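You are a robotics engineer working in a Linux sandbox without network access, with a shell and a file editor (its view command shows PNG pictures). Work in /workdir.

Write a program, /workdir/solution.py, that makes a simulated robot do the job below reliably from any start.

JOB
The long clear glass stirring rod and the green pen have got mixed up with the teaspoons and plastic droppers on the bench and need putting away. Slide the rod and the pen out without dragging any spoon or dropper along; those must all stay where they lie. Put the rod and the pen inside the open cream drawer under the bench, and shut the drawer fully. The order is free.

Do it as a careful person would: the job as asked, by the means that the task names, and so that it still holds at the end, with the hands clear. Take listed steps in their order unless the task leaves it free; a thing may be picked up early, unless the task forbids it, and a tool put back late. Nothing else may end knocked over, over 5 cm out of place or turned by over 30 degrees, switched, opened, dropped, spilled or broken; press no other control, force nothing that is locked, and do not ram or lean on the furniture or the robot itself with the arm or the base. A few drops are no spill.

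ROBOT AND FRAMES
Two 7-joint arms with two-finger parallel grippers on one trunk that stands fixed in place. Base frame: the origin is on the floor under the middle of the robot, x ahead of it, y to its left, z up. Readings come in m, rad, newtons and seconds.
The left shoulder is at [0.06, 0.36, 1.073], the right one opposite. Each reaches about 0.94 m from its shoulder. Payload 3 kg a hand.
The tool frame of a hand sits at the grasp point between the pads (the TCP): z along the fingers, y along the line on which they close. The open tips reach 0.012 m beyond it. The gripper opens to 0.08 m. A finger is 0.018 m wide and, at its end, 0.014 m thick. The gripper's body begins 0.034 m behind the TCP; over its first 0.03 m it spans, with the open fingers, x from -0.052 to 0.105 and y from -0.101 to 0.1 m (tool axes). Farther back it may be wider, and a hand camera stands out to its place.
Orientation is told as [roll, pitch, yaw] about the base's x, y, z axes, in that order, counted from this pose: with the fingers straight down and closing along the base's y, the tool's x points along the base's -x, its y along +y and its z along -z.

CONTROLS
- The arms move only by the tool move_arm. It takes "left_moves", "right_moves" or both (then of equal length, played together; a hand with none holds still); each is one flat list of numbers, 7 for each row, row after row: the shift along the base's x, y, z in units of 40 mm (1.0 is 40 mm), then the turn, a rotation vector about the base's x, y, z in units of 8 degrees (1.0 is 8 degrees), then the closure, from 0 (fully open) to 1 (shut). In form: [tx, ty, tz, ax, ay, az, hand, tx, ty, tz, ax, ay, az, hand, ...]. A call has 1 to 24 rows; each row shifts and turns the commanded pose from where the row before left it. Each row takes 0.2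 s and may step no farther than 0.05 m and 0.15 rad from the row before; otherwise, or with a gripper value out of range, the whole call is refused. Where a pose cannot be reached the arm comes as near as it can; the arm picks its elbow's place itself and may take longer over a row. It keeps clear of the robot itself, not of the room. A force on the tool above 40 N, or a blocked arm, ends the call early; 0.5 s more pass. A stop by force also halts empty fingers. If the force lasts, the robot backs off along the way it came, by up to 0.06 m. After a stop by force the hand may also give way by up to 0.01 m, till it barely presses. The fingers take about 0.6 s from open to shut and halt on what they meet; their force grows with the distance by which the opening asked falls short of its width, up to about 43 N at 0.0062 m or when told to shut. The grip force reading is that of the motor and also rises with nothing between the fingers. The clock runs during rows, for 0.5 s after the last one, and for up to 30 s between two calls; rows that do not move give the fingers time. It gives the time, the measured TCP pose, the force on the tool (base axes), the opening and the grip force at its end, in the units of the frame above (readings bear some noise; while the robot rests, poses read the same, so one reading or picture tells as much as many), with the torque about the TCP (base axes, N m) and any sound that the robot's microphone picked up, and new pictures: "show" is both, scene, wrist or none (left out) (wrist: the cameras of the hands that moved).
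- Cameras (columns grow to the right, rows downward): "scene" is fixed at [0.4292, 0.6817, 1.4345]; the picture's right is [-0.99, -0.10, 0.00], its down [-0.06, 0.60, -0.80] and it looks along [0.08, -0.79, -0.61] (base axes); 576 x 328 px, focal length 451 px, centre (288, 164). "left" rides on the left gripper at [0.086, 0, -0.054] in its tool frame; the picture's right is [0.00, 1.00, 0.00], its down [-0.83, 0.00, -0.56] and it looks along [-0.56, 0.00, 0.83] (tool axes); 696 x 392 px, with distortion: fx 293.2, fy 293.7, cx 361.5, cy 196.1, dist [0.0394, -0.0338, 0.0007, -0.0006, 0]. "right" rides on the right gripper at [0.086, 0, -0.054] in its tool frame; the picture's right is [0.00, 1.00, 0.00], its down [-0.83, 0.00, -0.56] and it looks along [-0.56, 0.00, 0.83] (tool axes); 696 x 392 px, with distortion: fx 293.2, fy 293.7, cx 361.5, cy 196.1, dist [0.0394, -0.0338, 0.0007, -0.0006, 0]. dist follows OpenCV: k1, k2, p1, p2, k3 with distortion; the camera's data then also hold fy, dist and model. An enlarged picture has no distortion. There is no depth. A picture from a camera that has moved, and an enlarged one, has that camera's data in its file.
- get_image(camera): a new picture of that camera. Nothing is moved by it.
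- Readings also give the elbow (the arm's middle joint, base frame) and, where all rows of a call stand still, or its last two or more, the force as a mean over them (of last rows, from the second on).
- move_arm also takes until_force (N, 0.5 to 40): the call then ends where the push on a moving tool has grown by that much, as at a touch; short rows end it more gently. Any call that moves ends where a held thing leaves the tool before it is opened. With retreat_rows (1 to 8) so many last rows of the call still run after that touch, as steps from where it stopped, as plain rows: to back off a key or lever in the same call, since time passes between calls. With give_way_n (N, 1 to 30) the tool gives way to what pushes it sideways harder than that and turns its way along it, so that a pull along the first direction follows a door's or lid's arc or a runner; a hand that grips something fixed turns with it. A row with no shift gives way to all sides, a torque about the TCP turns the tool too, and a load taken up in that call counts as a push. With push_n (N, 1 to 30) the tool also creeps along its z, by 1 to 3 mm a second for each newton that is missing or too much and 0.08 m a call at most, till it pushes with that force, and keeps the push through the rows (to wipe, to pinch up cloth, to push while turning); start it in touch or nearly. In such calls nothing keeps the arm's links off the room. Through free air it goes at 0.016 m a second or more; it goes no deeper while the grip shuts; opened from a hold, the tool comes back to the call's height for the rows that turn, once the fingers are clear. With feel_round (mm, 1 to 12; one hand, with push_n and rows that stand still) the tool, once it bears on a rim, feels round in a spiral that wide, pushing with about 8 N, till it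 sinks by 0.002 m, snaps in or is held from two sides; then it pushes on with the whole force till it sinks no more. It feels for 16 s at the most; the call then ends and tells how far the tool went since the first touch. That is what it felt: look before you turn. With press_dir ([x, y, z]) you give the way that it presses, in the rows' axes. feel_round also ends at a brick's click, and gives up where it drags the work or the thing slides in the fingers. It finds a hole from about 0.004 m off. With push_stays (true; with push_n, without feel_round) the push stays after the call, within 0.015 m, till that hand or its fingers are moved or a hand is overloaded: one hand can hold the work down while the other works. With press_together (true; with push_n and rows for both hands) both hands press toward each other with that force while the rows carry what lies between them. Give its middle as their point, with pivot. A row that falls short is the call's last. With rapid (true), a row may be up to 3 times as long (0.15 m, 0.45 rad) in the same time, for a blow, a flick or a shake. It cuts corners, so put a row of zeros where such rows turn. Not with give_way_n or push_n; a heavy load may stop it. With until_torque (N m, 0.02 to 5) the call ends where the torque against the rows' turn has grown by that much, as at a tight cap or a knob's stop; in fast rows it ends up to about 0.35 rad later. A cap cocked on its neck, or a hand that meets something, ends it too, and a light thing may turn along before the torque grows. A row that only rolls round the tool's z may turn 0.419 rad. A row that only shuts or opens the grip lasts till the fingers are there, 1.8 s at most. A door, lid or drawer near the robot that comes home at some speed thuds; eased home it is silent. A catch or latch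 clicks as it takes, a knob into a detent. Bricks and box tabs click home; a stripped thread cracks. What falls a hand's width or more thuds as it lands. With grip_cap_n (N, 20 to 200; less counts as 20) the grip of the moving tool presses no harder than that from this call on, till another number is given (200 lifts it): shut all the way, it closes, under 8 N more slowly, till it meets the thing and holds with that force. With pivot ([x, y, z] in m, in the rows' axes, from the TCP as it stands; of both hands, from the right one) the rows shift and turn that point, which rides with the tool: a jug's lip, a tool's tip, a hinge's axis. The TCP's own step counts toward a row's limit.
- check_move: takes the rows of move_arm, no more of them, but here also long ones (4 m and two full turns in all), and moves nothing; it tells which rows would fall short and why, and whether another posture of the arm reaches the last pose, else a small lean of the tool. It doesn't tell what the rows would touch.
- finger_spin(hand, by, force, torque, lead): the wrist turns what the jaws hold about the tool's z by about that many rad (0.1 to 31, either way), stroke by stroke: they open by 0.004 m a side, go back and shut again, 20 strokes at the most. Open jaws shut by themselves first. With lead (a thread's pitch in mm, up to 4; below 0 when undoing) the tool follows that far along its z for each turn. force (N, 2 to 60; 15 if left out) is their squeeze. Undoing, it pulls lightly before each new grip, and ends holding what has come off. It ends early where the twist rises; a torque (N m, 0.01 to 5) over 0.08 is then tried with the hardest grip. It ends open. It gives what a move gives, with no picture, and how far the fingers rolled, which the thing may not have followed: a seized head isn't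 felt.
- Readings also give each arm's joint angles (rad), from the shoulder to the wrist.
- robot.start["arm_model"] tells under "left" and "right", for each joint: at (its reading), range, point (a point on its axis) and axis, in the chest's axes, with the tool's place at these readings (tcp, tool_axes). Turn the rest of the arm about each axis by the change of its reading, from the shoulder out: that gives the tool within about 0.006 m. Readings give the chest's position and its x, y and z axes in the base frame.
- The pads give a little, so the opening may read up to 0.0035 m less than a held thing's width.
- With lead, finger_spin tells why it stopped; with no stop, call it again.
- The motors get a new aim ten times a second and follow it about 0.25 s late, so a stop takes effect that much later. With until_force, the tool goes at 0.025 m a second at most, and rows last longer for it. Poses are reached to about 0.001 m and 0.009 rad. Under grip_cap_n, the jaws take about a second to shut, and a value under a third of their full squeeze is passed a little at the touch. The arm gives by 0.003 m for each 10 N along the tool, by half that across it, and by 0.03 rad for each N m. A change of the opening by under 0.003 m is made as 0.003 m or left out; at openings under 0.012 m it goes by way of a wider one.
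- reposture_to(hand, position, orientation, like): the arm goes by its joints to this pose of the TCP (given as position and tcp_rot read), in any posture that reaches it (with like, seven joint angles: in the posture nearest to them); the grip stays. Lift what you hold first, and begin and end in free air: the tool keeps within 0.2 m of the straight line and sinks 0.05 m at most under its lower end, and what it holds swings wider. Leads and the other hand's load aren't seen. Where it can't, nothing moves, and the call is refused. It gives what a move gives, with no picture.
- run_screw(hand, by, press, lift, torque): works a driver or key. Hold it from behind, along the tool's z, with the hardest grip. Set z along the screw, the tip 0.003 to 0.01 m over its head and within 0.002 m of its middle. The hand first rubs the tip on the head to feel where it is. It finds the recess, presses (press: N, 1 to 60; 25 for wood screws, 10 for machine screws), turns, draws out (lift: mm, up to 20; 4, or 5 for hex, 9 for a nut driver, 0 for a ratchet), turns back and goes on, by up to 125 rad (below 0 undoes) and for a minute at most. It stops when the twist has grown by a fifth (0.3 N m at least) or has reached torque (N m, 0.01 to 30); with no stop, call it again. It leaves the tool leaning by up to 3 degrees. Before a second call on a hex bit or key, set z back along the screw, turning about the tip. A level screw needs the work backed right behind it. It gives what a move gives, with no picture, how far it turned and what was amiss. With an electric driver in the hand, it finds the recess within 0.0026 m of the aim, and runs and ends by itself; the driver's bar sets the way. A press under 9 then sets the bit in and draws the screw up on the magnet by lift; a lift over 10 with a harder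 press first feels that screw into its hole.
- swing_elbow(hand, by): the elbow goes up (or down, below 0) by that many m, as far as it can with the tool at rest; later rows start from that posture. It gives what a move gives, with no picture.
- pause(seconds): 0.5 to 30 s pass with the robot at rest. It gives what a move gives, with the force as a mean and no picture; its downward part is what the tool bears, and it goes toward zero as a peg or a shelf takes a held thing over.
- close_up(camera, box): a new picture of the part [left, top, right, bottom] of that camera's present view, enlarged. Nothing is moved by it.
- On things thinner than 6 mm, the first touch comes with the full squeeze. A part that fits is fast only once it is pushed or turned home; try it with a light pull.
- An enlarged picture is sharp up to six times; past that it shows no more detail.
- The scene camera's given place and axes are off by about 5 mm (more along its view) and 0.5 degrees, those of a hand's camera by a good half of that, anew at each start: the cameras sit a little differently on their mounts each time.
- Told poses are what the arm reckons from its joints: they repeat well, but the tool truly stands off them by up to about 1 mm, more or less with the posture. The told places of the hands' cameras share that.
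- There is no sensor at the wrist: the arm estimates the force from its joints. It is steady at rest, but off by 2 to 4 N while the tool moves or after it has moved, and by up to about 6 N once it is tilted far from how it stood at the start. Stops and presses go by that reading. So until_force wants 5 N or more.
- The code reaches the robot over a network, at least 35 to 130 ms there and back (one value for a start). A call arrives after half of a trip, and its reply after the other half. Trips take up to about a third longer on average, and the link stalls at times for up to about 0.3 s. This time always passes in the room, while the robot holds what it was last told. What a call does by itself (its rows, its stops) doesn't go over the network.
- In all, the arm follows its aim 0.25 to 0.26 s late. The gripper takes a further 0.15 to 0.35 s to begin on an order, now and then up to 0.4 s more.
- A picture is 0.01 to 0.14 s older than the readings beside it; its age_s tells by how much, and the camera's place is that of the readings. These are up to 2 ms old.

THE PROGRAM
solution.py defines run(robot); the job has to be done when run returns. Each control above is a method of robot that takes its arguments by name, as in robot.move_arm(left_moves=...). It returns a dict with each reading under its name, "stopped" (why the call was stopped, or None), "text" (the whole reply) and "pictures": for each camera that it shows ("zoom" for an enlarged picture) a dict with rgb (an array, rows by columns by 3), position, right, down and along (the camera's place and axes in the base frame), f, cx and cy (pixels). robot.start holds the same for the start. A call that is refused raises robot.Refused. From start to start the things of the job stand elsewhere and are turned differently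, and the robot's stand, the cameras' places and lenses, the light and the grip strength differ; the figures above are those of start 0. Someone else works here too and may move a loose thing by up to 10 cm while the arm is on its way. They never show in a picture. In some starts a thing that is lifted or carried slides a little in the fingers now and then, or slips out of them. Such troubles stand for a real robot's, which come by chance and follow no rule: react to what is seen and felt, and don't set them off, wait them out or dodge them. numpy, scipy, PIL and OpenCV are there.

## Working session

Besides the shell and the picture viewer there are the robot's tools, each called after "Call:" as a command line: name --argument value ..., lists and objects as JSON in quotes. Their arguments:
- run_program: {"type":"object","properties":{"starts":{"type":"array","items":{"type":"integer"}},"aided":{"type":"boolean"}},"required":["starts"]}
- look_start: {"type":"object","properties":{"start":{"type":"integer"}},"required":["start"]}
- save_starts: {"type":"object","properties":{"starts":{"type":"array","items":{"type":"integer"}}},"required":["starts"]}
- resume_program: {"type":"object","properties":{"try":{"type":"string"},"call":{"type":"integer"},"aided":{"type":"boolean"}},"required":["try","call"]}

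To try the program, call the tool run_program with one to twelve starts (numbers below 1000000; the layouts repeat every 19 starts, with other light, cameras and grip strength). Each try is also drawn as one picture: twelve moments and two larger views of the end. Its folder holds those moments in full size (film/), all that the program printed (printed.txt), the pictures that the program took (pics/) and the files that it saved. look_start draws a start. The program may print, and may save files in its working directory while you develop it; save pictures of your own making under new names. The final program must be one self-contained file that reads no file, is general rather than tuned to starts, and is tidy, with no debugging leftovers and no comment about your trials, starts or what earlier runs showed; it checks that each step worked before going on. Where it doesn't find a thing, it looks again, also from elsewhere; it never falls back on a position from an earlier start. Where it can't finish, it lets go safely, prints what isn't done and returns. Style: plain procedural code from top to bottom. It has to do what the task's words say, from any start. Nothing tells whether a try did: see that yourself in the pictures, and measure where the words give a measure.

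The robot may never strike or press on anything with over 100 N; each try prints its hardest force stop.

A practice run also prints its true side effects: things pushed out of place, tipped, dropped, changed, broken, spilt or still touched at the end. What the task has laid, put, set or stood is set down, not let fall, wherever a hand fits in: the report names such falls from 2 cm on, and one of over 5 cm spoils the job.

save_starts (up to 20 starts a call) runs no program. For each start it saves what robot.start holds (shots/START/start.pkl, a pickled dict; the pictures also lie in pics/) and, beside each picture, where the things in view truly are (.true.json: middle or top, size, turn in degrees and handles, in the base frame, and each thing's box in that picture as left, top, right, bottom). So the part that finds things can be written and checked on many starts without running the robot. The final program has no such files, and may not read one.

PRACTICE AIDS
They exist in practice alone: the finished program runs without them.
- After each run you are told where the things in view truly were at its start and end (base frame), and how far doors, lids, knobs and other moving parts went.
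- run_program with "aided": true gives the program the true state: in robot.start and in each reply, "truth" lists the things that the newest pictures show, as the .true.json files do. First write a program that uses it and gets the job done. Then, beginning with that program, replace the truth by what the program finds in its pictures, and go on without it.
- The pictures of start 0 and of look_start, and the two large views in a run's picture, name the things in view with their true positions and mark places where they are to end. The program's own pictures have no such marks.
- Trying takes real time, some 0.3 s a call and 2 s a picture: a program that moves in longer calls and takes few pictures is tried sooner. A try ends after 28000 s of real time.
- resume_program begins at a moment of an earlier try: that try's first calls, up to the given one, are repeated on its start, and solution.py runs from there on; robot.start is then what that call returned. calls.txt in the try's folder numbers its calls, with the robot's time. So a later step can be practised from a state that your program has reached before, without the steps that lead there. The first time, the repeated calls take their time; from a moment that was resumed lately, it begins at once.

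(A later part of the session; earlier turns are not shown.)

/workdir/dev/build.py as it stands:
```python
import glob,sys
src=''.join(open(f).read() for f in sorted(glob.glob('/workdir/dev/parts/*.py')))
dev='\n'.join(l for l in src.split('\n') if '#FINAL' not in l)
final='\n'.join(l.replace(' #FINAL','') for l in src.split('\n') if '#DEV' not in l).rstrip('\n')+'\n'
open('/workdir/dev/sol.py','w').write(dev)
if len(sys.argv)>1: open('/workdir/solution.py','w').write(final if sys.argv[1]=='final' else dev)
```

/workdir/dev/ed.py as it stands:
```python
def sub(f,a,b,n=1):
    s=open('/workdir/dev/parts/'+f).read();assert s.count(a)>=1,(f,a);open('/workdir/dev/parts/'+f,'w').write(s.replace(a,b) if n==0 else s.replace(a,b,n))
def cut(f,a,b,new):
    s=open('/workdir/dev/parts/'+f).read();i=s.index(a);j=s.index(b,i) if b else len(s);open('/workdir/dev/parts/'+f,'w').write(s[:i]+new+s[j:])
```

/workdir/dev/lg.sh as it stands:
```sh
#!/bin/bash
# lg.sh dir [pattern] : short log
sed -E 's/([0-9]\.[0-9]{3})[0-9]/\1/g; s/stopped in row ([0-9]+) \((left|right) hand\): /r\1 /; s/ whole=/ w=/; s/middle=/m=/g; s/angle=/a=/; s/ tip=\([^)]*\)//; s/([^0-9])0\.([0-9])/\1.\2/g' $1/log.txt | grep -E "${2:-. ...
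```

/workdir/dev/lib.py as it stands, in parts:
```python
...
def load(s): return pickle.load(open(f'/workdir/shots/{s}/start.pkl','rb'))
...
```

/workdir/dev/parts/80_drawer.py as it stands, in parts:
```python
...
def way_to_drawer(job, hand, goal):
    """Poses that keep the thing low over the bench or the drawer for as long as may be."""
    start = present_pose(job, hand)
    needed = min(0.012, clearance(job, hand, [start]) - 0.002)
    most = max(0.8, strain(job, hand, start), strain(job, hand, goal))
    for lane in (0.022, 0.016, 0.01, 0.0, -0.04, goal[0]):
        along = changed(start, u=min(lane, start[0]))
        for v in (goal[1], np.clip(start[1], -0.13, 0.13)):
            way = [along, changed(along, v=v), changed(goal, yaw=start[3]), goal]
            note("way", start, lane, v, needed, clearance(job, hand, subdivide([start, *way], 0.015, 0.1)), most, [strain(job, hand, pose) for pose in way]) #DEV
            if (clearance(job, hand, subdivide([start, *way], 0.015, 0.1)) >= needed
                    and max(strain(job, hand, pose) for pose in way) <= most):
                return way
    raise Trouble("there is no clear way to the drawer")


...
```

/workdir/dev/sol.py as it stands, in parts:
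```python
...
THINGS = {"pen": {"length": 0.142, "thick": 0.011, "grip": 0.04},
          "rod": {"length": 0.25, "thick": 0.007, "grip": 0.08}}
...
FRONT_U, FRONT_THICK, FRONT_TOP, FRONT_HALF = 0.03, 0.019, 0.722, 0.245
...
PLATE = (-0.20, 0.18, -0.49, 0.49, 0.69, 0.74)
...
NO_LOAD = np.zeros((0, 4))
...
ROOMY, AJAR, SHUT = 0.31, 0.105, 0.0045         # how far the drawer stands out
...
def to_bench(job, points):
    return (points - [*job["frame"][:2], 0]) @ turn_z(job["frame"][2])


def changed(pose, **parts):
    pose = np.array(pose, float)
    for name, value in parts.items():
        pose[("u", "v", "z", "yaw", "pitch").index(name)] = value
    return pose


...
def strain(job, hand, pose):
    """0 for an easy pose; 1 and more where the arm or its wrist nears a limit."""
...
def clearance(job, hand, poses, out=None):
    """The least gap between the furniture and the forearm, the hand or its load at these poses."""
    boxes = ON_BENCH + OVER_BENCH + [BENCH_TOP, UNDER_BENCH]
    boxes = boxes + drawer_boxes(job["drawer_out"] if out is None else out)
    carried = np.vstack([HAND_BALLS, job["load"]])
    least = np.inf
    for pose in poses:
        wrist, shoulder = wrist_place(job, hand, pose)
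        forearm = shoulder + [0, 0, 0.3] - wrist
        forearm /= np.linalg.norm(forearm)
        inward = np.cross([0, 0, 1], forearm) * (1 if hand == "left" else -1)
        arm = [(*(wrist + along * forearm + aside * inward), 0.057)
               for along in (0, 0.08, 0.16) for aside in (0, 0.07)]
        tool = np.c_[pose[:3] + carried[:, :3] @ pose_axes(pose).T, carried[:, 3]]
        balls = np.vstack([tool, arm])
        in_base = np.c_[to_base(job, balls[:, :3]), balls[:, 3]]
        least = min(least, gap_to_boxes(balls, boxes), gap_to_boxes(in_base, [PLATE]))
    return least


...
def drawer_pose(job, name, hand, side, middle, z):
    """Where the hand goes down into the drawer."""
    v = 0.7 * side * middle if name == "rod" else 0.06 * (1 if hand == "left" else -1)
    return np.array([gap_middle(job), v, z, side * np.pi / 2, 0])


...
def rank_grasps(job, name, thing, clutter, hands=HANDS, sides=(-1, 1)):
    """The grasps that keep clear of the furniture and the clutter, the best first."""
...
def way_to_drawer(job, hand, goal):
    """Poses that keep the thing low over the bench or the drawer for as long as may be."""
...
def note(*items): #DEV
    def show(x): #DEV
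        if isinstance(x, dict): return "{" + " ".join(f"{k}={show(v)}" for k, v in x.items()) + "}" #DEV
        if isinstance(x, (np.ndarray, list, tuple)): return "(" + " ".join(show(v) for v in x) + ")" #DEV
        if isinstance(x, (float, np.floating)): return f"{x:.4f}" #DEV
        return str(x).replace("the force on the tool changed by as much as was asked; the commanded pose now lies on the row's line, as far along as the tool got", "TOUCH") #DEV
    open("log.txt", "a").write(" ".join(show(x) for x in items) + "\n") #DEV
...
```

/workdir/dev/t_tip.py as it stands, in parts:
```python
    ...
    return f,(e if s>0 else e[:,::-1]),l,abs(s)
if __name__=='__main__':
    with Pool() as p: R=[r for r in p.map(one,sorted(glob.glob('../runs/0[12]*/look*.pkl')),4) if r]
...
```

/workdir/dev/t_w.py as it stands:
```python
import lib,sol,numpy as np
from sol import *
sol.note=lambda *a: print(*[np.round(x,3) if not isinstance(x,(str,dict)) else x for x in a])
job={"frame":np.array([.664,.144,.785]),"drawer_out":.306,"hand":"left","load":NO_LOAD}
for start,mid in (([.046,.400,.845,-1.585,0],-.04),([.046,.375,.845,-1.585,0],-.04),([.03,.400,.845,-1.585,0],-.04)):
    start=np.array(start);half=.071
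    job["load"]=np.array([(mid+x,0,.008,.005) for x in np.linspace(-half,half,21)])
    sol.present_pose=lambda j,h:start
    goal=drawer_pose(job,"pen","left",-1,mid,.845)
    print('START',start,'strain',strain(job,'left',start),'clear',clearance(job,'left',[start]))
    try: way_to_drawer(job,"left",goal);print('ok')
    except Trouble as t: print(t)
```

```bash
cd /workdir/dev; cat > t_w2.py <<'E'
import lib,sol,pickle,glob,numpy as np,sys
from sol import *
from multiprocessing import Pool
sol.note=lambda *a:None
def frames():
    F={}
    for f in sorted(glob.glob('../runs/0*/look01.pkl')):
        k=int(f.split('start')[1].split('/')[0])%19
        if k not in F:
            try: F[k]=pickle.load(open(f,'rb'))[0]
            except Exception: pass
    return F
def one(a):
    k,fr,seed=a;rng=np.random.default_rng(seed)
    name=("pen","rod")[seed%2]
    job={"frame":fr,"hand":"left","load":NO_LOAD}
    plate=to_bench(job,np.array([[PLATE[1],y,0] for y in np.linspace(*PLATE[2:4],99)]))
    job["drawer_out"]=min(ROOMY,FRONT_U-plate[np.abs(plate[:,1])<FRONT_HALF+.02,0].max(initial=-1)-.015)-.004
    th={"middle":np.array([rng.uniform(.015,.1),rng.uniform(.05,.5)]),"angle":rng.normal(0,.25)} if name=="pen" else {"middle":np.array([rng.uniform(.015,.2),rng.uniform(-.1,.25)]),"angle":rng.normal(0,.15)}
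    G=rank_grasps(job,name,th,np.zeros((0,2)))
    if not G or G[0]["cost"]>12: return None
    g=G[rng.integers(min(len(G),10))]
    start=changed(g["pose"],z=.845);half=THINGS[name]["length"]/2
    job["load"]=np.array([(g["middle"]+x,0,.008,.005) for x in np.linspace(-half,half,21)])
    sol.present_pose=lambda j,h:start
    goal=drawer_pose(job,name,g["hand"],g["side"],g["middle"],.845)
    try: w=way_to_drawer(job,g["hand"],goal);return True,k,name,w[0][0]
    except Trouble: return False,k,name,g["hand"],start.round(3),round(strain(job,g["hand"],start),2),round(clearance(job,g["hand"],[start]),3)
if __name__=='__main__':
    F=frames();print(len(F))
    with Pool() as p: R=[r for r in p.map(one,[(k,f,k*1000+s) for k,f in F.items() for s in range(60)],4) if r]
    print(len(R),'fail',sum(not r[0] for r in R),'lanes',np.unique(np.round([min(r[3],.022) for r in R if r[0]],2),return_counts=True))
    for r in [r for r in R if not r[0]][:25]: print(r)
E
nproc; time OMP_NUM_THREADS=1 OPENBLAS_NUM_THREADS=1 python3 t_w2.py
```

```text
2
19
891 fail 15 lanes (array([-0.01,  0.01,  0.02]), array([  1,  22, 853]))
(False, 7, 'rod', 'right', array([ 0.162, -0.043,  0.845,  1.539,  0.   ]), np.float64(0.91), np.float64(-0.008))
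(False, 7, 'rod', 'right', array([ 0.139, -0.062,  0.845,  1.74 ,  0.   ]), np.float64(0.61), np.float64(-0.003))
(False, 0, 'rod', 'right', array([ 0.159, -0.052,  0.845,  1.662,  0.   ]), np.float64(0.96), np.float64(0.006))
(False, 1, 'pen', 'left', array([ 0.047,  0.388,  0.845, -1.001,  0.   ]), np.float64(0.56), np.float64(0.024))
(False, 1, 'pen', 'left', array([ 0.029,  0.426,  0.845, -1.218,  0.   ]), np.float64(1.0), np.float64(0.032))
(False, 1, 'pen', 'left', array([ 0.043,  0.397,  0.845, -1.375,  0.   ]), np.float64(0.68), np.float64(0.025))
(False, 1, 'pen', 'left', array([ 0.052,  0.423,  0.845, -1.126,  0.   ]), np.float64(0.72), np.float64(0.015))
(False, 1, 'pen', 'left', array([ 0.023,  0.403,  0.845, -1.538,  0.   ]), np.float64(0.92), np.float64(0.032))
(False, 1, 'pen', 'left', array([ 0.035,  0.384,  0.845, -1.002,  0.   ]), np.float64(0.67), np.float64(0.032))
(False, 5, 'rod', 'right', array([ 0.175, -0.051,  0.845,  1.519,  0.   ]), np.float64(0.39), np.float64(0.001))
(False, 15, 'rod', 'right', array([ 0.141, -0.04 ,  0.845,  1.809,  0.   ]), np.float64(0.37), np.float64(0.014))
(False, 15, 'rod', 'left', array([ 0.145, -0.079,  0.845, -1.462,  0.   ]), np.float64(0.74), np.float64(-0.008))
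(False, 18, 'rod', 'right', array([ 0.183, -0.07 ,  0.845,  1.884,  0.   ]), np.float64(0.52), np.float64(0.014))
(False, 8, 'rod', 'right', array([ 0.187, -0.071,  0.845,  1.735,  0.   ]), np.float64(0.55), np.float64(0.003))
(False, 9, 'rod', 'right', array([ 0.139, -0.042,  0.845,  1.675,  0.   ]), np.float64(0.66), np.float64(-0.01))
real	3m23.463s
user	6m38.699s
sys	0m0.177s
```

```bash
cd /workdir/dev; python3 - <<'E'
from ed import *
sub('80_drawer.py','''    for lane in (0.022, 0.016, 0.01, 0.0, -0.04, goal[0]):
        along = changed(start, u=min(lane, start[0]))
        for v in (goal[1], np.clip(start[1], -0.13, 0.13)):
''','''    for lane, lead in itertools.product((0.022, 0.016, 0.01, 0, -0.04, goal[0]), (0, 0.03, 0.07)):
        entry = np.clip(goal[1], start[1] - lead, start[1] + lead)
        along = changed(start, u=min(lane, start[0]), v=entry)
        for v in (goal[1], np.clip(entry, -0.13, 0.13)):
''')
E
python3 build.py; python3 lint.py; python3 t_w.py | grep -v "^way"; time OMP_NUM_THREADS=1 OPENBLAS_NUM_THREADS=1 python3 t_w2.py
```

```text
1238 lines
unused run
undefined []
[] []
START [ 0.046  0.4    0.845 -1.585  0.   ] strain 0.6210760536375232 clear 0.014690070691680174
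ok
START [ 0.046  0.375  0.845 -1.585  0.   ] strain 0.46087664091549185 clear 0.01312300651874624
ok
START [ 0.03   0.4    0.845 -1.585  0.   ] strain 0.7939389642836837 clear 0.030131975463555956
ok
19
891 fail 6 lanes (array([-0.01,  0.01,  0.02]), array([  1,  22, 862]))
(False, 7, 'rod', 'right', array([ 0.162, -0.043,  0.845,  1.539,  0.   ]), np.float64(0.91), np.float64(-0.008))
(False, 7, 'rod', 'right', array([ 0.139, -0.062,  0.845,  1.74 ,  0.   ]), np.float64(0.61), np.float64(-0.003))
(False, 0, 'rod', 'right', array([ 0.159, -0.052,  0.845,  1.662,  0.   ]), np.float64(0.96), np.float64(0.006))
(False, 5, 'rod', 'right', array([ 0.175, -0.051,  0.845,  1.519,  0.   ]), np.float64(0.39), np.float64(0.001))
(False, 15, 'rod', 'left', array([ 0.145, -0.079,  0.845, -1.462,  0.   ]), np.float64(0.74), np.float64(-0.008))
(False, 9, 'rod', 'right', array([ 0.139, -0.042,  0.845,  1.675,  0.   ]), np.float64(0.66), np.float64(-0.01))
real	3m27.805s
user	6m50.099s
sys	0m0.150s
```

```bash
cd /workdir/dev; python3 - <<'E'
from ed import *
sub('80_drawer.py','note("way", start, lane, v,','note("way", start, lane, lead, v,')
E
python3 build.py dev
```

```text
(no output)
```

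Call:
run_program --starts '[229,248,267]' --aided true

```text
start 229: the program ran to its end; ended at 159 s after 95 calls; force stops 0; side effects: none; picture: runs/027_start229/film.png
truly, at the start (base frame, m): stirring rod middle [0.772, 0.228, 0.803], turned -39.0 degrees; valves drawer middle [0.622, 0.099, 0.622], slid to 0.25 (shut 0.0, open 0.38); pen middle [0.443, 0.433, 0.805], turned -45.0 degrees; teaspoon middle [0.578, 0.37, 0.807], turned -35.0 degrees; dropper middle [0.862, 0.289, 0.807], turned 64.0 degrees; left instrument stand zero dial middle [0.677, 0.37, 1.174], turned to 120.0 degrees (shut 0.0, open 240.0); left instrument stand range dial middle [0.716, 0.331, 1.174], turned to 0.0 degrees (shut 0.0, open 240.0); dropper middle [0.457, 0.49, 0.807], turned -55.0 degrees; left instrument stand flow dial middle [0.702, 0.317, 0.86], turned to 0.0 degrees (shut 0.0, open 240.0); teaspoon middle [0.334, 0.55, 0.807], turned -25.0 degrees; teaspoon middle [0.779, 0.105, 0.807], turned 115.0 degrees
truly, at the end (base frame, m): valves drawer middle [0.799, 0.276, 0.622], slid to 0.0 (shut 0.0, open 0.38); teaspoon middle [0.578, 0.37, 0.807], turned -35.0 degrees; dropper middle [0.862, 0.289, 0.807], turned 64.0 degrees; teaspoon middle [0.779, 0.105, 0.807], turned 115.0 degrees; left instrument stand flow dial middle [0.702, 0.317, 0.86], turned to 0.0 degrees (shut 0.0, open 240.0); left instrument stand range dial middle [0.716, 0.331, 1.174], turned to 0.0 degrees (shut 0.0, open 240.0); left instrument stand zero dial middle [0.677, 0.37, 1.174], turned to 120.0 degrees (shut 0.0, open 240.0)
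truly, parts that move: valves drawer slides from 0 (shut) to 380 (open) mm: 250 at the start, -0 to 307.2 on the way, 0 at the end; left instrument stand zero dial turns from 0 (shut) to 240 (open) degrees: 120 at the start, 120 to 120 on the way, 120 at the end; left instrument stand range dial turns from 0 (shut) to 240 (open) degrees: 0 at the start, 0 to 0 on the way, 0 at the end; left instrument stand flow dial turns from 0 (shut) to 240 (open) degrees: 0 at the start, 0 to 0 on the way, 0 at the end
The rod and the pen are in the drawer, and the drawer is shut.

start 248: the program ran to its end; ended at 172 s after 102 calls; force stops 0; side effects: none; picture: runs/027_start248/film.png
truly, at the start (base frame, m): stirring rod middle [0.772, 0.228, 0.803], turned -39.0 degrees; valves drawer middle [0.622, 0.099, 0.622], slid to 0.25 (shut 0.0, open 0.38); pen middle [0.443, 0.434, 0.805], turned -45.0 degrees; teaspoon middle [0.578, 0.37, 0.807], turned -35.0 degrees; dropper middle [0.862, 0.29, 0.807], turned 64.0 degrees; dropper middle [0.457, 0.49, 0.807], turned -55.0 degrees; teaspoon middle [0.334, 0.55, 0.807], turned -25.0 degrees; left instrument stand zero dial middle [0.677, 0.37, 1.174], turned to 120.0 degrees (shut 0.0, open 240.0); left instrument stand flow dial middle [0.701, 0.317, 0.86], turned to 0.0 degrees (shut 0.0, open 240.0); left instrument stand range dial middle [0.716, 0.331, 1.174], turned to 0.0 degrees (shut 0.0, open 240.0); teaspoon middle [0.779, 0.105, 0.807], turned 115.0 degrees
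truly, at the end (base frame, m): valves drawer middle [0.799, 0.276, 0.622], slid to 0.0 (shut 0.0, open 0.38); teaspoon middle [0.578, 0.37, 0.807], turned -35.0 degrees; dropper middle [0.862, 0.29, 0.807], turned 64.0 degrees; teaspoon middle [0.779, 0.105, 0.807], turned 115.0 degrees; left instrument stand flow dial middle [0.701, 0.317, 0.86], turned to 0.0 degrees (shut 0.0, open 240.0); left instrument stand range dial middle [0.716, 0.331, 1.174], turned to 0.0 degrees (shut 0.0, open 240.0); left instrument stand zero dial middle [0.677, 0.37, 1.174], turned to 120.0 degrees (shut 0.0, open 240.0)
truly, parts that move: valves drawer slides from 0 (shut) to 380 (open) mm: 250 at the start, -0 to 304.7 on the way, 0 at the end; left instrument stand zero dial turns from 0 (shut) to 240 (open) degrees: 120 at the start, 120 to 120 on the way, 120 at the end; left instrument stand flow dial turns from 0 (shut) to 240 (open) degrees: 0 at the start, 0 to 0 on the way, 0 at the end; left instrument stand range dial turns from 0 (shut) to 240 (open) degrees: 0 at the start, 0 to 0 on the way, 0 at the end
Setback: the pen no longer lies where it was seen.
The rod and the pen are in the drawer, and the drawer is shut.

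start 267: the program ran to its end; ended at 155 s after 92 calls; force stops 0; side effects: none; picture: runs/027_start267/film.png
truly, at the start (base frame, m): stirring rod middle [0.772, 0.228, 0.803], turned -39.0 degrees; valves drawer middle [0.622, 0.099, 0.622], slid to 0.25 (shut 0.0, open 0.38); pen middle [0.443, 0.434, 0.805], turned -45.0 degrees; teaspoon middle [0.578, 0.37, 0.807], turned -35.0 degrees; dropper middle [0.862, 0.29, 0.807], turned 64.0 degrees; dropper middle [0.457, 0.49, 0.807], turned -55.0 degrees; teaspoon middle [0.334, 0.55, 0.807], turned -25.0 degrees; left instrument stand flow dial middle [0.701, 0.317, 0.86], turned to 0.0 degrees (shut 0.0, open 240.0); teaspoon middle [0.779, 0.105, 0.807], turned 115.0 degrees
truly, at the end (base frame, m): valves drawer middle [0.799, 0.276, 0.622], slid to 0.0 (shut 0.0, open 0.38); teaspoon middle [0.578, 0.37, 0.807], turned -35.0 degrees; dropper middle [0.862, 0.29, 0.807], turned 64.0 degrees; teaspoon middle [0.779, 0.105, 0.807], turned 115.0 degrees; left instrument stand flow dial middle [0.701, 0.317, 0.86], turned to 0.0 degrees (shut 0.0, open 240.0)
truly, parts that move: valves drawer slides from 0 (shut) to 380 (open) mm: 250 at the start, -0 to 304.3 on the way, 0 at the end; left instrument stand flow dial turns from 0 (shut) to 240 (open) degrees: 0 at the start, 0 to 0 on the way, 0 at the end; eluents cupboard door turns from 0 (shut) to 100 (open) degrees: 0 at the start, 0 to 0 on the way, 0 at the end
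The rod and the pen are in the drawer, and the drawer is shut.
```

```bash
cd /workdir/dev; python3 build.py final; for s in 229 248 267; do echo == $s; ./lg.sh ../runs/027_start$s 'way|TROUBLE|MISS|slide|check' 200; done
```

```text
== 229
slide (-.025 .000) (.012 .012 .012)
way (.020 .397 .845 -1.579 -.005) .022 0 .060 .012 .012 .889 (.889 0 0 0)
slide (.001 -.014) (.009 .012 .012)
way (.104 -.021 .844 -1.480 .000) .022 0 .009 .012 .030 .800 (0 0 0 0)
check True True
== 248
TROUBLE the pen no longer lies where it was seen 31.600 (.040 .402 .850 -1.606 -.002) .079 ()
slide (-.015 .000) (.012 .012 .012)
way (.021 .342 .845 -1.578 -.002) .022 0 .060 .012 .011 .800 (.481 0 0 0)
way (.021 .342 .845 -1.578 -.002) .022 0 .130 .012 .011 .800 (.481 0 0 0)
way (.021 .342 .845 -1.578 -.002) .022 .030 .060 .012 .011 .800 (.234 0 0 0)
way (.021 .342 .845 -1.578 -.002) .022 .030 .130 .012 .011 .800 (.234 0 0 0)
way (.021 .342 .845 -1.578 -.002) .022 .070 .060 .012 .011 .800 (0 0 0 0)
way (.021 .342 .845 -1.578 -.002) .022 .070 .130 .012 .011 .800 (0 0 0 0)
way (.021 .342 .845 -1.578 -.002) .016 0 .060 .012 .016 .800 (.536 0 0 0)
slide (.001 -.014) (.009 .012 .012)
way (.104 -.019 .844 -1.477 .004) .022 0 .009 .012 .030 .800 (0 0 0 0)
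check True True
== 267
slide (-.025 .000) (.012 .012 .012)
way (.020 .396 .845 -1.576 .000) .022 0 .060 .012 .012 .884 (.884 0 0 0)
slide (.002 -.019) (.008 .012 .012)
way (.105 -.017 .844 -1.471 .003) .022 0 .018 .012 .026 .800 (0 0 0 0)
check True True
```

```bash
cd /workdir/dev; sed 's/(0, 0.03, 0.07))/(0.07, 0.03, 0))/' sol.py > ../solution.py; diff sol.py ../solution.py
```

```text
1115c1115
<     for lane, lead in itertools.product((0.022, 0.016, 0.01, 0, -0.04, goal[0]), (0, 0.03, 0.07)):
---
>     for lane, lead in itertools.product((0.022, 0.016, 0.01, 0, -0.04, goal[0]), (0.07, 0.03, 0)):
```

Call:
run_program --starts '[229,211]' --aided true

```text
start 229: the program ran to its end; ended at 160 s after 95 calls; force stops 0; side effects: none; picture: runs/028_start229/film.png
truly, at the start (base frame, m): stirring rod middle [0.772, 0.228, 0.803], turned -39.0 degrees; valves drawer middle [0.622, 0.099, 0.622], slid to 0.25 (shut 0.0, open 0.38); pen middle [0.443, 0.433, 0.805], turned -45.0 degrees; teaspoon middle [0.578, 0.37, 0.807], turned -35.0 degrees; dropper middle [0.862, 0.289, 0.807], turned 64.0 degrees; left instrument stand zero dial middle [0.677, 0.37, 1.174], turned to 120.0 degrees (shut 0.0, open 240.0); left instrument stand range dial middle [0.716, 0.331, 1.174], turned to 0.0 degrees (shut 0.0, open 240.0); dropper middle [0.457, 0.49, 0.807], turned -55.0 degrees; left instrument stand flow dial middle [0.702, 0.317, 0.86], turned to 0.0 degrees (shut 0.0, open 240.0); teaspoon middle [0.334, 0.55, 0.807], turned -25.0 degrees; teaspoon middle [0.779, 0.105, 0.807], turned 115.0 degrees
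truly, at the end (base frame, m): valves drawer middle [0.799, 0.276, 0.622], slid to 0.0 (shut 0.0, open 0.38); teaspoon middle [0.578, 0.37, 0.807], turned -35.0 degrees; dropper middle [0.862, 0.289, 0.807], turned 64.0 degrees; teaspoon middle [0.779, 0.105, 0.807], turned 115.0 degrees; left instrument stand flow dial middle [0.702, 0.317, 0.86], turned to 0.0 degrees (shut 0.0, open 240.0); left instrument stand range dial middle [0.716, 0.331, 1.174], turned to 0.0 degrees (shut 0.0, open 240.0); left instrument stand zero dial middle [0.677, 0.37, 1.174], turned to 120.0 degrees (shut 0.0, open 240.0)
truly, parts that move: valves drawer slides from 0 (shut) to 380 (open) mm: 250 at the start, -0 to 307.3 on the way, 0 at the end; left instrument stand zero dial turns from 0 (shut) to 240 (open) degrees: 120 at the start, 120 to 120 on the way, 120 at the end; left instrument stand range dial turns from 0 (shut) to 240 (open) degrees: 0 at the start, 0 to 0 on the way, 0 at the end; left instrument stand flow dial turns from 0 (shut) to 240 (open) degrees: 0 at the start, 0 to 0 on the way, 0 at the end
The rod and the pen are in the drawer, and the drawer is shut.

start 211: the program ran to its end; ended at 165 s after 91 calls; force stops 0; side effects: none; picture: runs/028_start211/film.png
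truly, at the start (base frame, m): stirring rod middle [0.786, -0.233, 0.803], turned 70.0 degrees; valves drawer middle [0.56, -0.17, 0.622], slid to 0.25 (shut 0.0, open 0.38); pen middle [0.667, -0.069, 0.805], turned 83.0 degrees; teaspoon middle [0.72, -0.024, 0.807], turned -80.0 degrees; dropper middle [0.9, -0.307, 0.807], turned 100.0 degrees; dropper middle [0.72, 0.146, 0.807], turned -100.0 degrees; teaspoon middle [0.675, 0.276, 0.807], turned -70.0 degrees; left instrument stand flow dial middle [0.77, -0.072, 0.86], turned to 0.0 degrees (shut 0.0, open 240.0); teaspoon middle [0.675, -0.354, 0.807], turned 70.0 degrees
truly, at the end (base frame, m): valves drawer middle [0.81, -0.17, 0.622], slid to 0.0 (shut 0.0, open 0.38); teaspoon middle [0.72, -0.024, 0.807], turned -80.0 degrees; dropper middle [0.9, -0.307, 0.807], turned 100.0 degrees; teaspoon middle [0.675, -0.354, 0.807], turned 70.0 degrees; dropper middle [0.72, 0.146, 0.807], turned -100.0 degrees
truly, parts that move: valves drawer slides from 0 (shut) to 380 (open) mm: 250 at the start, -0 to 307.5 on the way, 0 at the end; left instrument stand flow dial turns from 0 (shut) to 240 (open) degrees: 0 at the start, 0 to 0 on the way, 0 at the end; eluents cupboard door turns from 0 (shut) to 100 (open) degrees: 0 at the start, 0 to 0 on the way, 0 at the end
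The rod and the pen are in the drawer, and the drawer is shut.
```

```bash
cd /workdir/dev; python3 build.py final; python3 lint.py; cmp /tmp/final.py ../solution.py && echo final-in-place; for s in 229 211; do echo == $s; ./lg.sh ../runs/028_start$s 'way|TROUBLE|MISS|slide|check' 200; done
```

```text
1238 lines
unused run
undefined []
[] []
final-in-place
== 229
slide (-.025 .000) (.012 .012 .012)
way (.020 .397 .845 -1.574 .002) .022 .070 .060 .012 .012 .889 (.364 0 0 0)
slide (-.000 .005) (.009 .012 .012)
way (.102 .003 .845 -1.469 -.002) .022 .070 .028 .012 .005 .800 (0 0 0 0)
way (.102 .003 .845 -1.469 -.002) .022 .070 .028 .012 .005 .800 (0 0 0 0)
way (.102 .003 .845 -1.469 -.002) .022 .030 .028 .012 .005 .800 (0 0 0 0)
way (.102 .003 .845 -1.469 -.002) .022 .030 .028 .012 .005 .800 (0 0 0 0)
way (.102 .003 .845 -1.469 -.002) .022 0 .028 .012 .014 .800 (0 0 0 0)
check True True
== 211
slide (.001 .014) (.012 .012 .009)
way (.016 .096 .844 -1.689 -.002) .022 .070 .060 .012 .015 .800 (.405 .405 0 0)
slide (-.015 .000) (.012 .009 .012)
way (.145 -.059 .844 1.199 -.004) .022 .070 .009 .008 -.003 .800 (0 0 0 0)
way (.145 -.059 .844 1.199 -.004) .022 .070 .009 .008 -.003 .800 (0 0 0 0)
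way (.145 -.059 .844 1.199 -.004) .022 .030 .009 .008 .003 .800 (0 0 0 0)
way (.145 -.059 .844 1.199 -.004) .022 .030 -.029 .008 .003 .800 (0 0 0 0)
way (.145 -.059 .844 1.199 -.004) .022 0 .009 .008 .010 .800 (0 0 0 0)
check True True
```

Call:
run_program --starts '[300,301,302,303,304,305,306,307,308,309]'

```text
start 300: the program ran to its end; ended at 168 s after 94 calls; force stops 0; side effects: none; picture: runs/029_start300/film.png
truly, at the start (base frame, m): stirring rod middle [0.607, 0.118, 0.803], turned -111.0 degrees; valves drawer middle [0.51, 0.03, 0.622], slid to 0.25 (shut 0.0, open 0.38); pen middle [0.598, 0.339, 0.805], turned -90.0 degrees; teaspoon middle [0.688, 0.204, 0.807], turned 91.0 degrees; dropper middle [0.76, -0.051, 0.807], turned 20.0 degrees; dropper middle [0.67, 0.409, 0.807], turned -100.0 degrees; teaspoon middle [0.625, 0.539, 0.807], turned -70.0 degrees; left instrument stand flow dial middle [0.72, 0.128, 0.86], turned to 0.0 degrees (shut 0.0, open 240.0); teaspoon middle [0.625, -0.091, 0.807], turned 70.0 degrees
truly, at the end (base frame, m): valves drawer middle [0.76, 0.03, 0.622], slid to 0.0 (shut 0.0, open 0.38); teaspoon middle [0.688, 0.204, 0.807], turned 91.0 degrees; dropper middle [0.76, -0.051, 0.807], turned 20.0 degrees; teaspoon middle [0.625, -0.091, 0.807], turned 70.0 degrees; left instrument stand flow dial middle [0.72, 0.128, 0.86], turned to 0.0 degrees (shut 0.0, open 240.0); lab bottle middle [0.74, -0.496, 0.892], turned -90.0 degrees
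truly, parts that move: valves drawer slides from 0 (shut) to 380 (open) mm: 250 at the start, -0 to 309.7 on the way, 0 at the end; left instrument stand flow dial turns from 0 (shut) to 240 (open) degrees: 0 at the start, 0 to 0 on the way, 0 at the end; eluents cupboard door turns from 0 (shut) to 100 (open) degrees: 0 at the start, 0 to 0 on the way, 0 at the end
Setback: the rod no longer lies where it was seen.
The rod and the pen are in the drawer, and the drawer is shut.

start 301: the program ran to its end; ended at 148 s after 83 calls; force stops 0; side effects: none; picture: runs/029_start301/film.png
truly, at the start (base frame, m): stirring rod middle [0.57, 0.07, 0.803], turned -90.0 degrees; valves drawer middle [0.46, -0.02, 0.622], slid to 0.25 (shut 0.0, open 0.38); pen middle [0.57, 0.32, 0.805], turned -90.0 degrees; teaspoon middle [0.608, 0.051, 0.807], turned 95.0 degrees; dropper middle [0.672, 0.125, 0.807], turned -90.0 degrees; left instrument stand zero dial middle [0.69, 0.133, 1.174], turned to 120.0 degrees (shut 0.0, open 240.0); left instrument stand range dial middle [0.69, 0.078, 1.174], turned to 0.0 degrees (shut 0.0, open 240.0); teaspoon middle [0.575, -0.15, 0.807], turned 70.0 degrees; dropper middle [0.62, 0.35, 0.807], turned -100.0 degrees; left instrument stand flow dial middle [0.67, 0.078, 0.86], turned to 0.0 degrees (shut 0.0, open 240.0); teaspoon middle [0.575, 0.48, 0.807], turned -70.0 degrees
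truly, at the end (base frame, m): valves drawer middle [0.71, -0.02, 0.622], slid to -0.0 (shut 0.0, open 0.38); teaspoon middle [0.608, 0.051, 0.807], turned 95.0 degrees; dropper middle [0.672, 0.125, 0.807], turned -90.0 degrees; teaspoon middle [0.575, -0.15, 0.807], turned 70.0 degrees; left instrument stand flow dial middle [0.67, 0.078, 0.86], turned to 0.0 degrees (shut 0.0, open 240.0); bottle cap middle [0.69, -0.546, 0.963], turned -90.0 degrees; lab bottle middle [0.69, -0.546, 0.892], turned -90.0 degrees; carbonate eluent line middle [0.727, -0.612, 0.957]
truly, parts that move: valves drawer slides from 0 (shut) to 380 (open) mm: 250 at the start, -0 to 309 on the way, -0 at the end; left instrument stand zero dial turns from 0 (shut) to 240 (open) degrees: 120 at the start, 120 to 120 on the way, 120 at the end; left instrument stand range dial turns from 0 (shut) to 240 (open) degrees: 0 at the start, 0 to 0 on the way, 0 at the end; left instrument stand flow dial turns from 0 (shut) to 240 (open) degrees: 0 at the start, 0 to 0 on the way, 0 at the end
The rod and the pen are in the drawer, and the drawer is shut.

start 302: the program ran to its end; ended at 142 s after 80 calls; force stops 0; side effects: none; picture: runs/029_start302/film.png
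truly, at the start (base frame, m): stirring rod middle [0.569, 0.441, 0.803], turned -58.0 degrees; valves drawer middle [0.516, 0.347, 0.622], slid to 0.25 (shut 0.0, open 0.38); pen middle [0.419, 0.6, 0.805], turned 157.0 degrees; teaspoon middle [0.768, 0.66, 0.807], turned -138.0 degrees; dropper middle [0.801, 0.473, 0.807], turned 17.0 degrees; left instrument stand flow dial middle [0.595, 0.564, 0.86], turned to 0.0 degrees (shut 0.0, open 240.0); teaspoon middle [0.781, 0.301, 0.807], turned 115.0 degrees; dropper middle [0.46, 0.686, 0.807], turned -55.0 degrees; teaspoon middle [0.336, 0.746, 0.807], turned -25.0 degrees
truly, at the end (base frame, m): valves drawer middle [0.693, 0.523, 0.622], slid to 0.0 (shut 0.0, open 0.38); teaspoon middle [0.768, 0.66, 0.807], turned -138.0 degrees; dropper middle [0.801, 0.473, 0.807], turned 17.0 degrees; left instrument stand flow dial middle [0.595, 0.564, 0.86], turned to 0.0 degrees (shut 0.0, open 240.0); teaspoon middle [0.781, 0.301, 0.807], turned 115.0 degrees
truly, parts that move: valves drawer slides from 0 (shut) to 380 (open) mm: 250 at the start, -0 to 286.8 on the way, 0 at the end; left instrument stand flow dial turns from 0 (shut) to 240 (open) degrees: 0 at the start, 0 to 0 on the way, 0 at the end; eluents cupboard door turns from 0 (shut) to 100 (open) degrees: 0 at the start, 0 to 0 on the way, 0 at the end
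The rod and the pen are in the drawer, and the drawer is shut.

start 303: the program ran to its end; ended at 153 s after 83 calls; force stops 0; side effects: none; picture: runs/029_start303/film.png
truly, at the start (base frame, m): stirring rod middle [0.65, 0.012, 0.803], turned -100.0 degrees; valves drawer middle [0.56, -0.17, 0.622], slid to 0.25 (shut 0.0, open 0.38); pen middle [0.67, 0.258, 0.805], turned -90.0 degrees; teaspoon middle [0.723, 0.05, 0.807], turned 89.0 degrees; dropper middle [0.815, -0.274, 0.807], turned -40.0 degrees; dropper middle [0.72, 0.288, 0.807], turned -100.0 degrees; teaspoon middle [0.675, -0.212, 0.807], turned 70.0 degrees; teaspoon middle [0.675, 0.418, 0.807], turned -70.0 degrees; left instrument stand range dial middle [0.79, -0.072, 1.174], turned to 0.0 degrees (shut 0.0, open 240.0); left instrument stand zero dial middle [0.79, -0.017, 1.174], turned to 120.0 degrees (shut 0.0, open 240.0); left instrument stand flow dial middle [0.77, -0.072, 0.86], turned to 0.0 degrees (shut 0.0, open 240.0)
truly, at the end (base frame, m): valves drawer middle [0.81, -0.17, 0.622], slid to 0.0 (shut 0.0, open 0.38); teaspoon middle [0.723, 0.05, 0.807], turned 89.0 degrees; dropper middle [0.815, -0.274, 0.807], turned -40.0 degrees; teaspoon middle [0.675, -0.212, 0.807], turned 70.0 degrees; left instrument stand flow dial middle [0.77, -0.072, 0.86], turned to 0.0 degrees (shut 0.0, open 240.0); left instrument stand range dial middle [0.79, -0.072, 1.174], turned to 0.0 degrees (shut 0.0, open 240.0); left instrument stand zero dial middle [0.79, -0.017, 1.174], turned to 120.0 degrees (shut 0.0, open 240.0)
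truly, parts that move: valves drawer slides from 0 (shut) to 380 (open) mm: 250 at the start, -0 to 309.2 on the way, 0 at the end; left instrument stand range dial turns from 0 (shut) to 240 (open) degrees: 0 at the start, 0 to 0 on the way, 0 at the end; left instrument stand zero dial turns from 0 (shut) to 240 (open) degrees: 120 at the start, 120 to 120 on the way, 120 at the end; left instrument stand flow dial turns from 0 (shut) to 240 (open) degrees: 0 at the start, 0 to 0 on the way, 0 at the end; eluents cupboard door turns from 0 (shut) to 100 (open) degrees: 0 at the start, 0 to 0 on the way, 0 at the end
The rod and the pen are in the drawer, and the drawer is shut.

start 304: the program ran to its end; ended at 153 s after 84 calls; force stops 0; side effects: none; picture: runs/029_start304/film.png
truly, at the start (base frame, m): stirring rod middle [0.72, -0.068, 0.803], turned -90.0 degrees; valves drawer middle [0.61, -0.12, 0.622], slid to 0.25 (shut 0.0, open 0.38); pen middle [0.712, 0.158, 0.805], turned 90.0 degrees; teaspoon middle [0.836, -0.132, 0.807], turned 149.0 degrees; dropper middle [0.892, -0.28, 0.807], turned 19.0 degrees; teaspoon middle [0.725, -0.288, 0.807], turned 70.0 degrees; teaspoon middle [0.725, 0.342, 0.807], turned -70.0 degrees; dropper middle [0.77, 0.212, 0.807], turned -100.0 degrees; left instrument stand range dial middle [0.84, -0.022, 1.174], turned to 0.0 degrees (shut 0.0, open 240.0); left instrument stand flow dial middle [0.82, -0.022, 0.86], turned to 0.0 degrees (shut 0.0, open 240.0); left instrument stand zero dial middle [0.84, 0.033, 1.174], turned to 120.0 degrees (shut 0.0, open 240.0); bottle cap middle [0.84, -0.646, 0.963], turned -90.0 degrees; lab bottle middle [0.84, -0.646, 0.892], turned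 -90.0 degrees
truly, at the end (base frame, m): stirring rod middle [0.847, -0.115, 0.587], turned -90.0 degrees; valves drawer middle [0.86, -0.12, 0.622], slid to 0.0 (shut 0.0, open 0.38); pen middle [0.879, -0.073, 0.588], turned 92.0 degrees; teaspoon middle [0.836, -0.132, 0.807], turned 149.0 degrees; dropper middle [0.892, -0.28, 0.807], turned 19.0 degrees; teaspoon middle [0.725, -0.288, 0.807], turned 70.0 degrees; left instrument stand flow dial middle [0.82, -0.022, 0.86], turned to 0.0 degrees (shut 0.0, open 240.0); left instrument stand range dial middle [0.84, -0.022, 1.174], turned to 0.0 degrees (shut 0.0, open 240.0); left instrument stand zero dial middle [0.84, 0.033, 1.174], turned to 120.0 degrees (shut 0.0, open 240.0)
truly, parts that move: valves drawer slides from 0 (shut) to 380 (open) mm: 250 at the start, -0 to 303.8 on the way, 0 at the end; left instrument stand range dial turns from 0 (shut) to 240 (open) degrees: 0 at the start, 0 to 0 on the way, 0 at the end; left instrument stand flow dial turns from 0 (shut) to 240 (open) degrees: 0 at the start, 0 to 0 on the way, 0 at the end; left instrument stand zero dial turns from 0 (shut) to 240 (open) degrees: 120 at the start, 120 to 120 on the way, 120 at the end; eluents cupboard door turns from 0 (shut) to 100 (open) degrees: 0 at the start, 0 to 0 on the way, 0 at the end
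The rod and the pen are in the drawer, and the drawer is shut.

start 305: the program ran to its end; ended at 164 s after 96 calls; force stops 1, the hardest at 40 N; side effects: none; picture: runs/029_start305/film.png
truly, at the start (base frame, m): stirring rod middle [0.772, 0.228, 0.803], turned -39.0 degrees; valves drawer middle [0.622, 0.099, 0.622], slid to 0.25 (shut 0.0, open 0.38); pen middle [0.443, 0.434, 0.805], turned -45.0 degrees; teaspoon middle [0.578, 0.37, 0.807], turned -35.0 degrees; dropper middle [0.862, 0.29, 0.807], turned 64.0 degrees; left instrument stand zero dial middle [0.677, 0.37, 1.174], turned to 120.0 degrees (shut 0.0, open 240.0); left instrument stand range dial middle [0.716, 0.331, 1.174], turned to 0.0 degrees (shut 0.0, open 240.0); teaspoon middle [0.779, 0.105, 0.807], turned 115.0 degrees; dropper middle [0.457, 0.49, 0.807], turned -55.0 degrees; left instrument stand flow dial middle [0.701, 0.317, 0.86], turned to 0.0 degrees (shut 0.0, open 240.0); teaspoon middle [0.334, 0.55, 0.807], turned -25.0 degrees
truly, at the end (base frame, m): valves drawer middle [0.799, 0.276, 0.622], slid to 0.0 (shut 0.0, open 0.38); teaspoon middle [0.578, 0.37, 0.807], turned -35.0 degrees; dropper middle [0.862, 0.29, 0.807], turned 64.0 degrees; teaspoon middle [0.779, 0.105, 0.807], turned 115.0 degrees; left instrument stand flow dial middle [0.701, 0.317, 0.86], turned to 0.0 degrees (shut 0.0, open 240.0); left instrument stand range dial middle [0.716, 0.331, 1.174], turned to 0.0 degrees (shut 0.0, open 240.0); left instrument stand zero dial middle [0.677, 0.37, 1.174], turned to 120.0 degrees (shut 0.0, open 240.0)
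truly, parts that move: valves drawer slides from 0 (shut) to 380 (open) mm: 250 at the start, -0 to 305.9 on the way, 0 at the end; left instrument stand zero dial turns from 0 (shut) to 240 (open) degrees: 120 at the start, 120 to 120 on the way, 120 at the end; left instrument stand range dial turns from 0 (shut) to 240 (open) degrees: 0 at the start, 0 to 0 on the way, 0 at the end; left instrument stand flow dial turns from 0 (shut) to 240 (open) degrees: 0 at the start, 0 to 0 on the way, 0 at the end
Setback: the pen no longer lies where it was seen.
The rod and the pen are in the drawer, and the drawer is shut.

start 306: the program ran to its end; ended at 152 s after 85 calls; force stops 0; side effects: none; picture: runs/029_start306/film.png
truly, at the start (base frame, m): stirring rod middle [0.786, -0.233, 0.803], turned 70.0 degrees; valves drawer middle [0.56, -0.17, 0.622], slid to 0.25 (shut 0.0, open 0.38); pen middle [0.667, -0.069, 0.805], turned 83.0 degrees; teaspoon middle [0.72, -0.024, 0.807], turned -80.0 degrees; dropper middle [0.9, -0.307, 0.807], turned 100.0 degrees; dropper middle [0.72, 0.146, 0.807], turned -100.0 degrees; teaspoon middle [0.675, 0.276, 0.807], turned -70.0 degrees; left instrument stand flow dial middle [0.77, -0.072, 0.86], turned to 0.0 degrees (shut 0.0, open 240.0); teaspoon middle [0.675, -0.354, 0.807], turned 70.0 degrees; conductivity meter middle [0.805, -0.591, 1.276], turned -90.0 degrees; bottle cap middle [0.79, -0.696, 0.963], turned -90.0 degrees
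truly, at the end (base frame, m): valves drawer middle [0.81, -0.17, 0.622], slid to -0.0 (shut 0.0, open 0.38); teaspoon middle [0.72, -0.024, 0.807], turned -80.0 degrees; dropper middle [0.9, -0.307, 0.807], turned 100.0 degrees; left instrument stand flow dial middle [0.77, -0.072, 0.86], turned to 0.0 degrees (shut 0.0, open 240.0); teaspoon middle [0.675, -0.354, 0.807], turned 70.0 degrees; left instrument stand range dial middle [0.79, -0.072, 1.174], turned to 0.0 degrees (shut 0.0, open 240.0); left instrument stand zero dial middle [0.79, -0.017, 1.174], turned to 120.0 degrees (shut 0.0, open 240.0)
truly, parts that move: valves drawer slides from 0 (shut) to 380 (open) mm: 250 at the start, -0 to 309.1 on the way, -0 at the end; left instrument stand flow dial turns from 0 (shut) to 240 (open) degrees: 0 at the start, 0 to 0 on the way, 0 at the end; eluents cupboard door turns from 0 (shut) to 100 (open) degrees: 0 at the start, 0 to 0 on the way, 0 at the end; left instrument stand range dial turns from 0 (shut) to 240 (open) degrees: 0 at the start, 0 to 0 on the way, 0 at the end; left instrument stand zero dial turns from 0 (shut) to 240 (open) degrees: 120 at the start, 120 to 120 on the way, 120 at the end
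The rod and the pen are in the drawer, and the drawer is shut.

start 307: the program ran to its end; ended at 151 s after 83 calls; force stops 0; side effects: none; picture: runs/029_start307/film.png
truly, at the start (base frame, m): stirring rod middle [0.72, -0.012, 0.803], turned -90.0 degrees; valves drawer middle [0.61, -0.12, 0.622], slid to 0.25 (shut 0.0, open 0.38); pen middle [0.72, 0.238, 0.805], turned -90.0 degrees; teaspoon middle [0.77, 0.098, 0.807], turned -80.0 degrees; dropper middle [0.88, -0.263, 0.807], turned 75.0 degrees; teaspoon middle [0.725, -0.232, 0.807], turned 70.0 degrees; dropper middle [0.77, 0.268, 0.807], turned -100.0 degrees; teaspoon middle [0.725, 0.398, 0.807], turned -70.0 degrees
truly, at the end (base frame, m): valves drawer middle [0.86, -0.12, 0.622], slid to 0.0 (shut 0.0, open 0.38); teaspoon middle [0.77, 0.098, 0.807], turned -80.0 degrees; dropper middle [0.88, -0.263, 0.807], turned 75.0 degrees; teaspoon middle [0.725, -0.232, 0.807], turned 70.0 degrees; left instrument stand flow dial middle [0.82, -0.022, 0.86], turned to 0.0 degrees (shut 0.0, open 240.0)
truly, parts that move: valves drawer slides from 0 (shut) to 380 (open) mm: 250 at the start, -0 to 305.3 on the way, 0 at the end; left instrument stand flow dial turns from 0 (shut) to 240 (open) degrees: 0 at the start, 0 to 0 on the way, 0 at the end; eluents cupboard door turns from 0 (shut) to 100 (open) degrees: 0 at the start, 0 to 0 on the way, 0 at the end
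The rod and the pen are in the drawer, and the drawer is shut.

start 308: the program ran to its end; ended at 183 s after 96 calls; force stops 0; side effects: none; picture: runs/029_start308/film.png
truly, at the start (base frame, m): stirring rod middle [0.672, 0.134, 0.803], turned -45.0 degrees; valves drawer middle [0.693, -0.042, 0.622], slid to 0.25 (shut 0.0, open 0.38); pen middle [0.508, 0.26, 0.805], turned 136.0 degrees; teaspoon middle [0.653, 0.226, 0.807], turned -39.0 degrees; dropper middle [0.778, 0.099, 0.807], turned -53.0 degrees; left instrument stand zero dial middle [0.747, 0.228, 1.174], turned to 120.0 degrees (shut 0.0, open 240.0); dropper middle [0.51, 0.367, 0.807], turned -55.0 degrees; left instrument stand range dial middle [0.786, 0.19, 1.174], turned to 0.0 degrees (shut 0.0, open 240.0); teaspoon middle [0.386, 0.427, 0.807], turned -25.0 degrees; left instrument stand flow dial middle [0.772, 0.175, 0.86], turned to 0.0 degrees (shut 0.0, open 240.0); teaspoon middle [0.832, -0.018, 0.807], turned 115.0 degrees
truly, at the end (base frame, m): stirring rod middle [0.859, 0.13, 0.587], turned -45.0 degrees; valves drawer middle [0.87, 0.135, 0.622], slid to 0.0 (shut 0.0, open 0.38); pen middle [0.845, 0.194, 0.588], turned 135.0 degrees; teaspoon middle [0.653, 0.226, 0.807], turned -39.0 degrees; dropper middle [0.778, 0.099, 0.807], turned -53.0 degrees; teaspoon middle [0.386, 0.427, 0.807], turned -25.0 degrees; dropper middle [0.51, 0.367, 0.807], turned -55.0 degrees; teaspoon middle [0.832, -0.018, 0.807], turned 115.0 degrees; left instrument stand flow dial middle [0.772, 0.175, 0.86], turned to 0.0 degrees (shut 0.0, open 240.0); left instrument stand range dial middle [0.786, 0.19, 1.174], turned to 0.0 degrees (shut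 0.0, open 240.0); left instrument stand zero dial middle [0.747, 0.228, 1.174], turned to 120.0 degrees (shut 0.0, open 240.0)
truly, parts that move: valves drawer slides from 0 (shut) to 380 (open) mm: 250 at the start, -0 to 307.6 on the way, 0 at the end; left instrument stand zero dial turns from 0 (shut) to 240 (open) degrees: 120 at the start, 120 to 120 on the way, 120 at the end; left instrument stand range dial turns from 0 (shut) to 240 (open) degrees: 0 at the start, 0 to 0 on the way, 0 at the end; left instrument stand flow dial turns from 0 (shut) to 240 (open) degrees: 0 at the start, 0 to 0 on the way, 0 at the end; eluents cupboard door turns from 0 (shut) to 100 (open) degrees: 0 at the start, 0 to 0 on the way, 0 at the end
Setback: the pen no longer lies where it was seen.
The rod and the pen are in the drawer, and the drawer is shut.

start 309: the program ran to its end; ended at 179 s after 102 calls; force stops 0; side effects: none; picture: runs/029_start309/film.png
truly, at the start (base frame, m): stirring rod middle [0.67, -0.176, 0.803], turned -90.0 degrees; valves drawer middle [0.56, -0.22, 0.622], slid to 0.25 (shut 0.0, open 0.38); pen middle [0.637, 0.061, 0.805], turned -93.0 degrees; teaspoon middle [0.79, -0.246, 0.807], turned -85.0 degrees; dropper middle [0.729, -0.166, 0.807], turned 85.0 degrees; dropper middle [0.72, 0.104, 0.807], turned -100.0 degrees; teaspoon middle [0.675, 0.234, 0.807], turned -70.0 degrees; teaspoon middle [0.675, -0.396, 0.807], turned 70.0 degrees; left instrument stand flow dial middle [0.77, -0.122, 0.86], turned to 0.0 degrees (shut 0.0, open 240.0)
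truly, at the end (base frame, m): valves drawer middle [0.81, -0.22, 0.622], slid to 0.0 (shut 0.0, open 0.38); teaspoon middle [0.79, -0.246, 0.807], turned -85.0 degrees; dropper middle [0.729, -0.166, 0.807], turned 85.0 degrees; left instrument stand flow dial middle [0.77, -0.122, 0.86], turned to 0.0 degrees (shut 0.0, open 240.0); teaspoon middle [0.675, -0.396, 0.807], turned 70.0 degrees; left instrument stand range dial middle [0.79, -0.122, 1.174], turned to 0.0 degrees (shut 0.0, open 240.0); left instrument stand zero dial middle [0.79, -0.067, 1.174], turned to 120.0 degrees (shut 0.0, open 240.0)
truly, parts that move: valves drawer slides from 0 (shut) to 380 (open) mm: 250 at the start, -0 to 304.6 on the way, 0 at the end; left instrument stand flow dial turns from 0 (shut) to 240 (open) degrees: 0 at the start, 0 to 0 on the way, 0 at the end; left instrument stand range dial turns from 0 (shut) to 240 (open) degrees: 0 at the start, 0 to 0 on the way, 0 at the end; left instrument stand zero dial turns from 0 (shut) to 240 (open) degrees: 120 at the start, 120 to 120 on the way, 120 at the end
Setback: the pen no longer lies where it was seen.
The rod and the pen are in the drawer, and the drawer is shut.
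```

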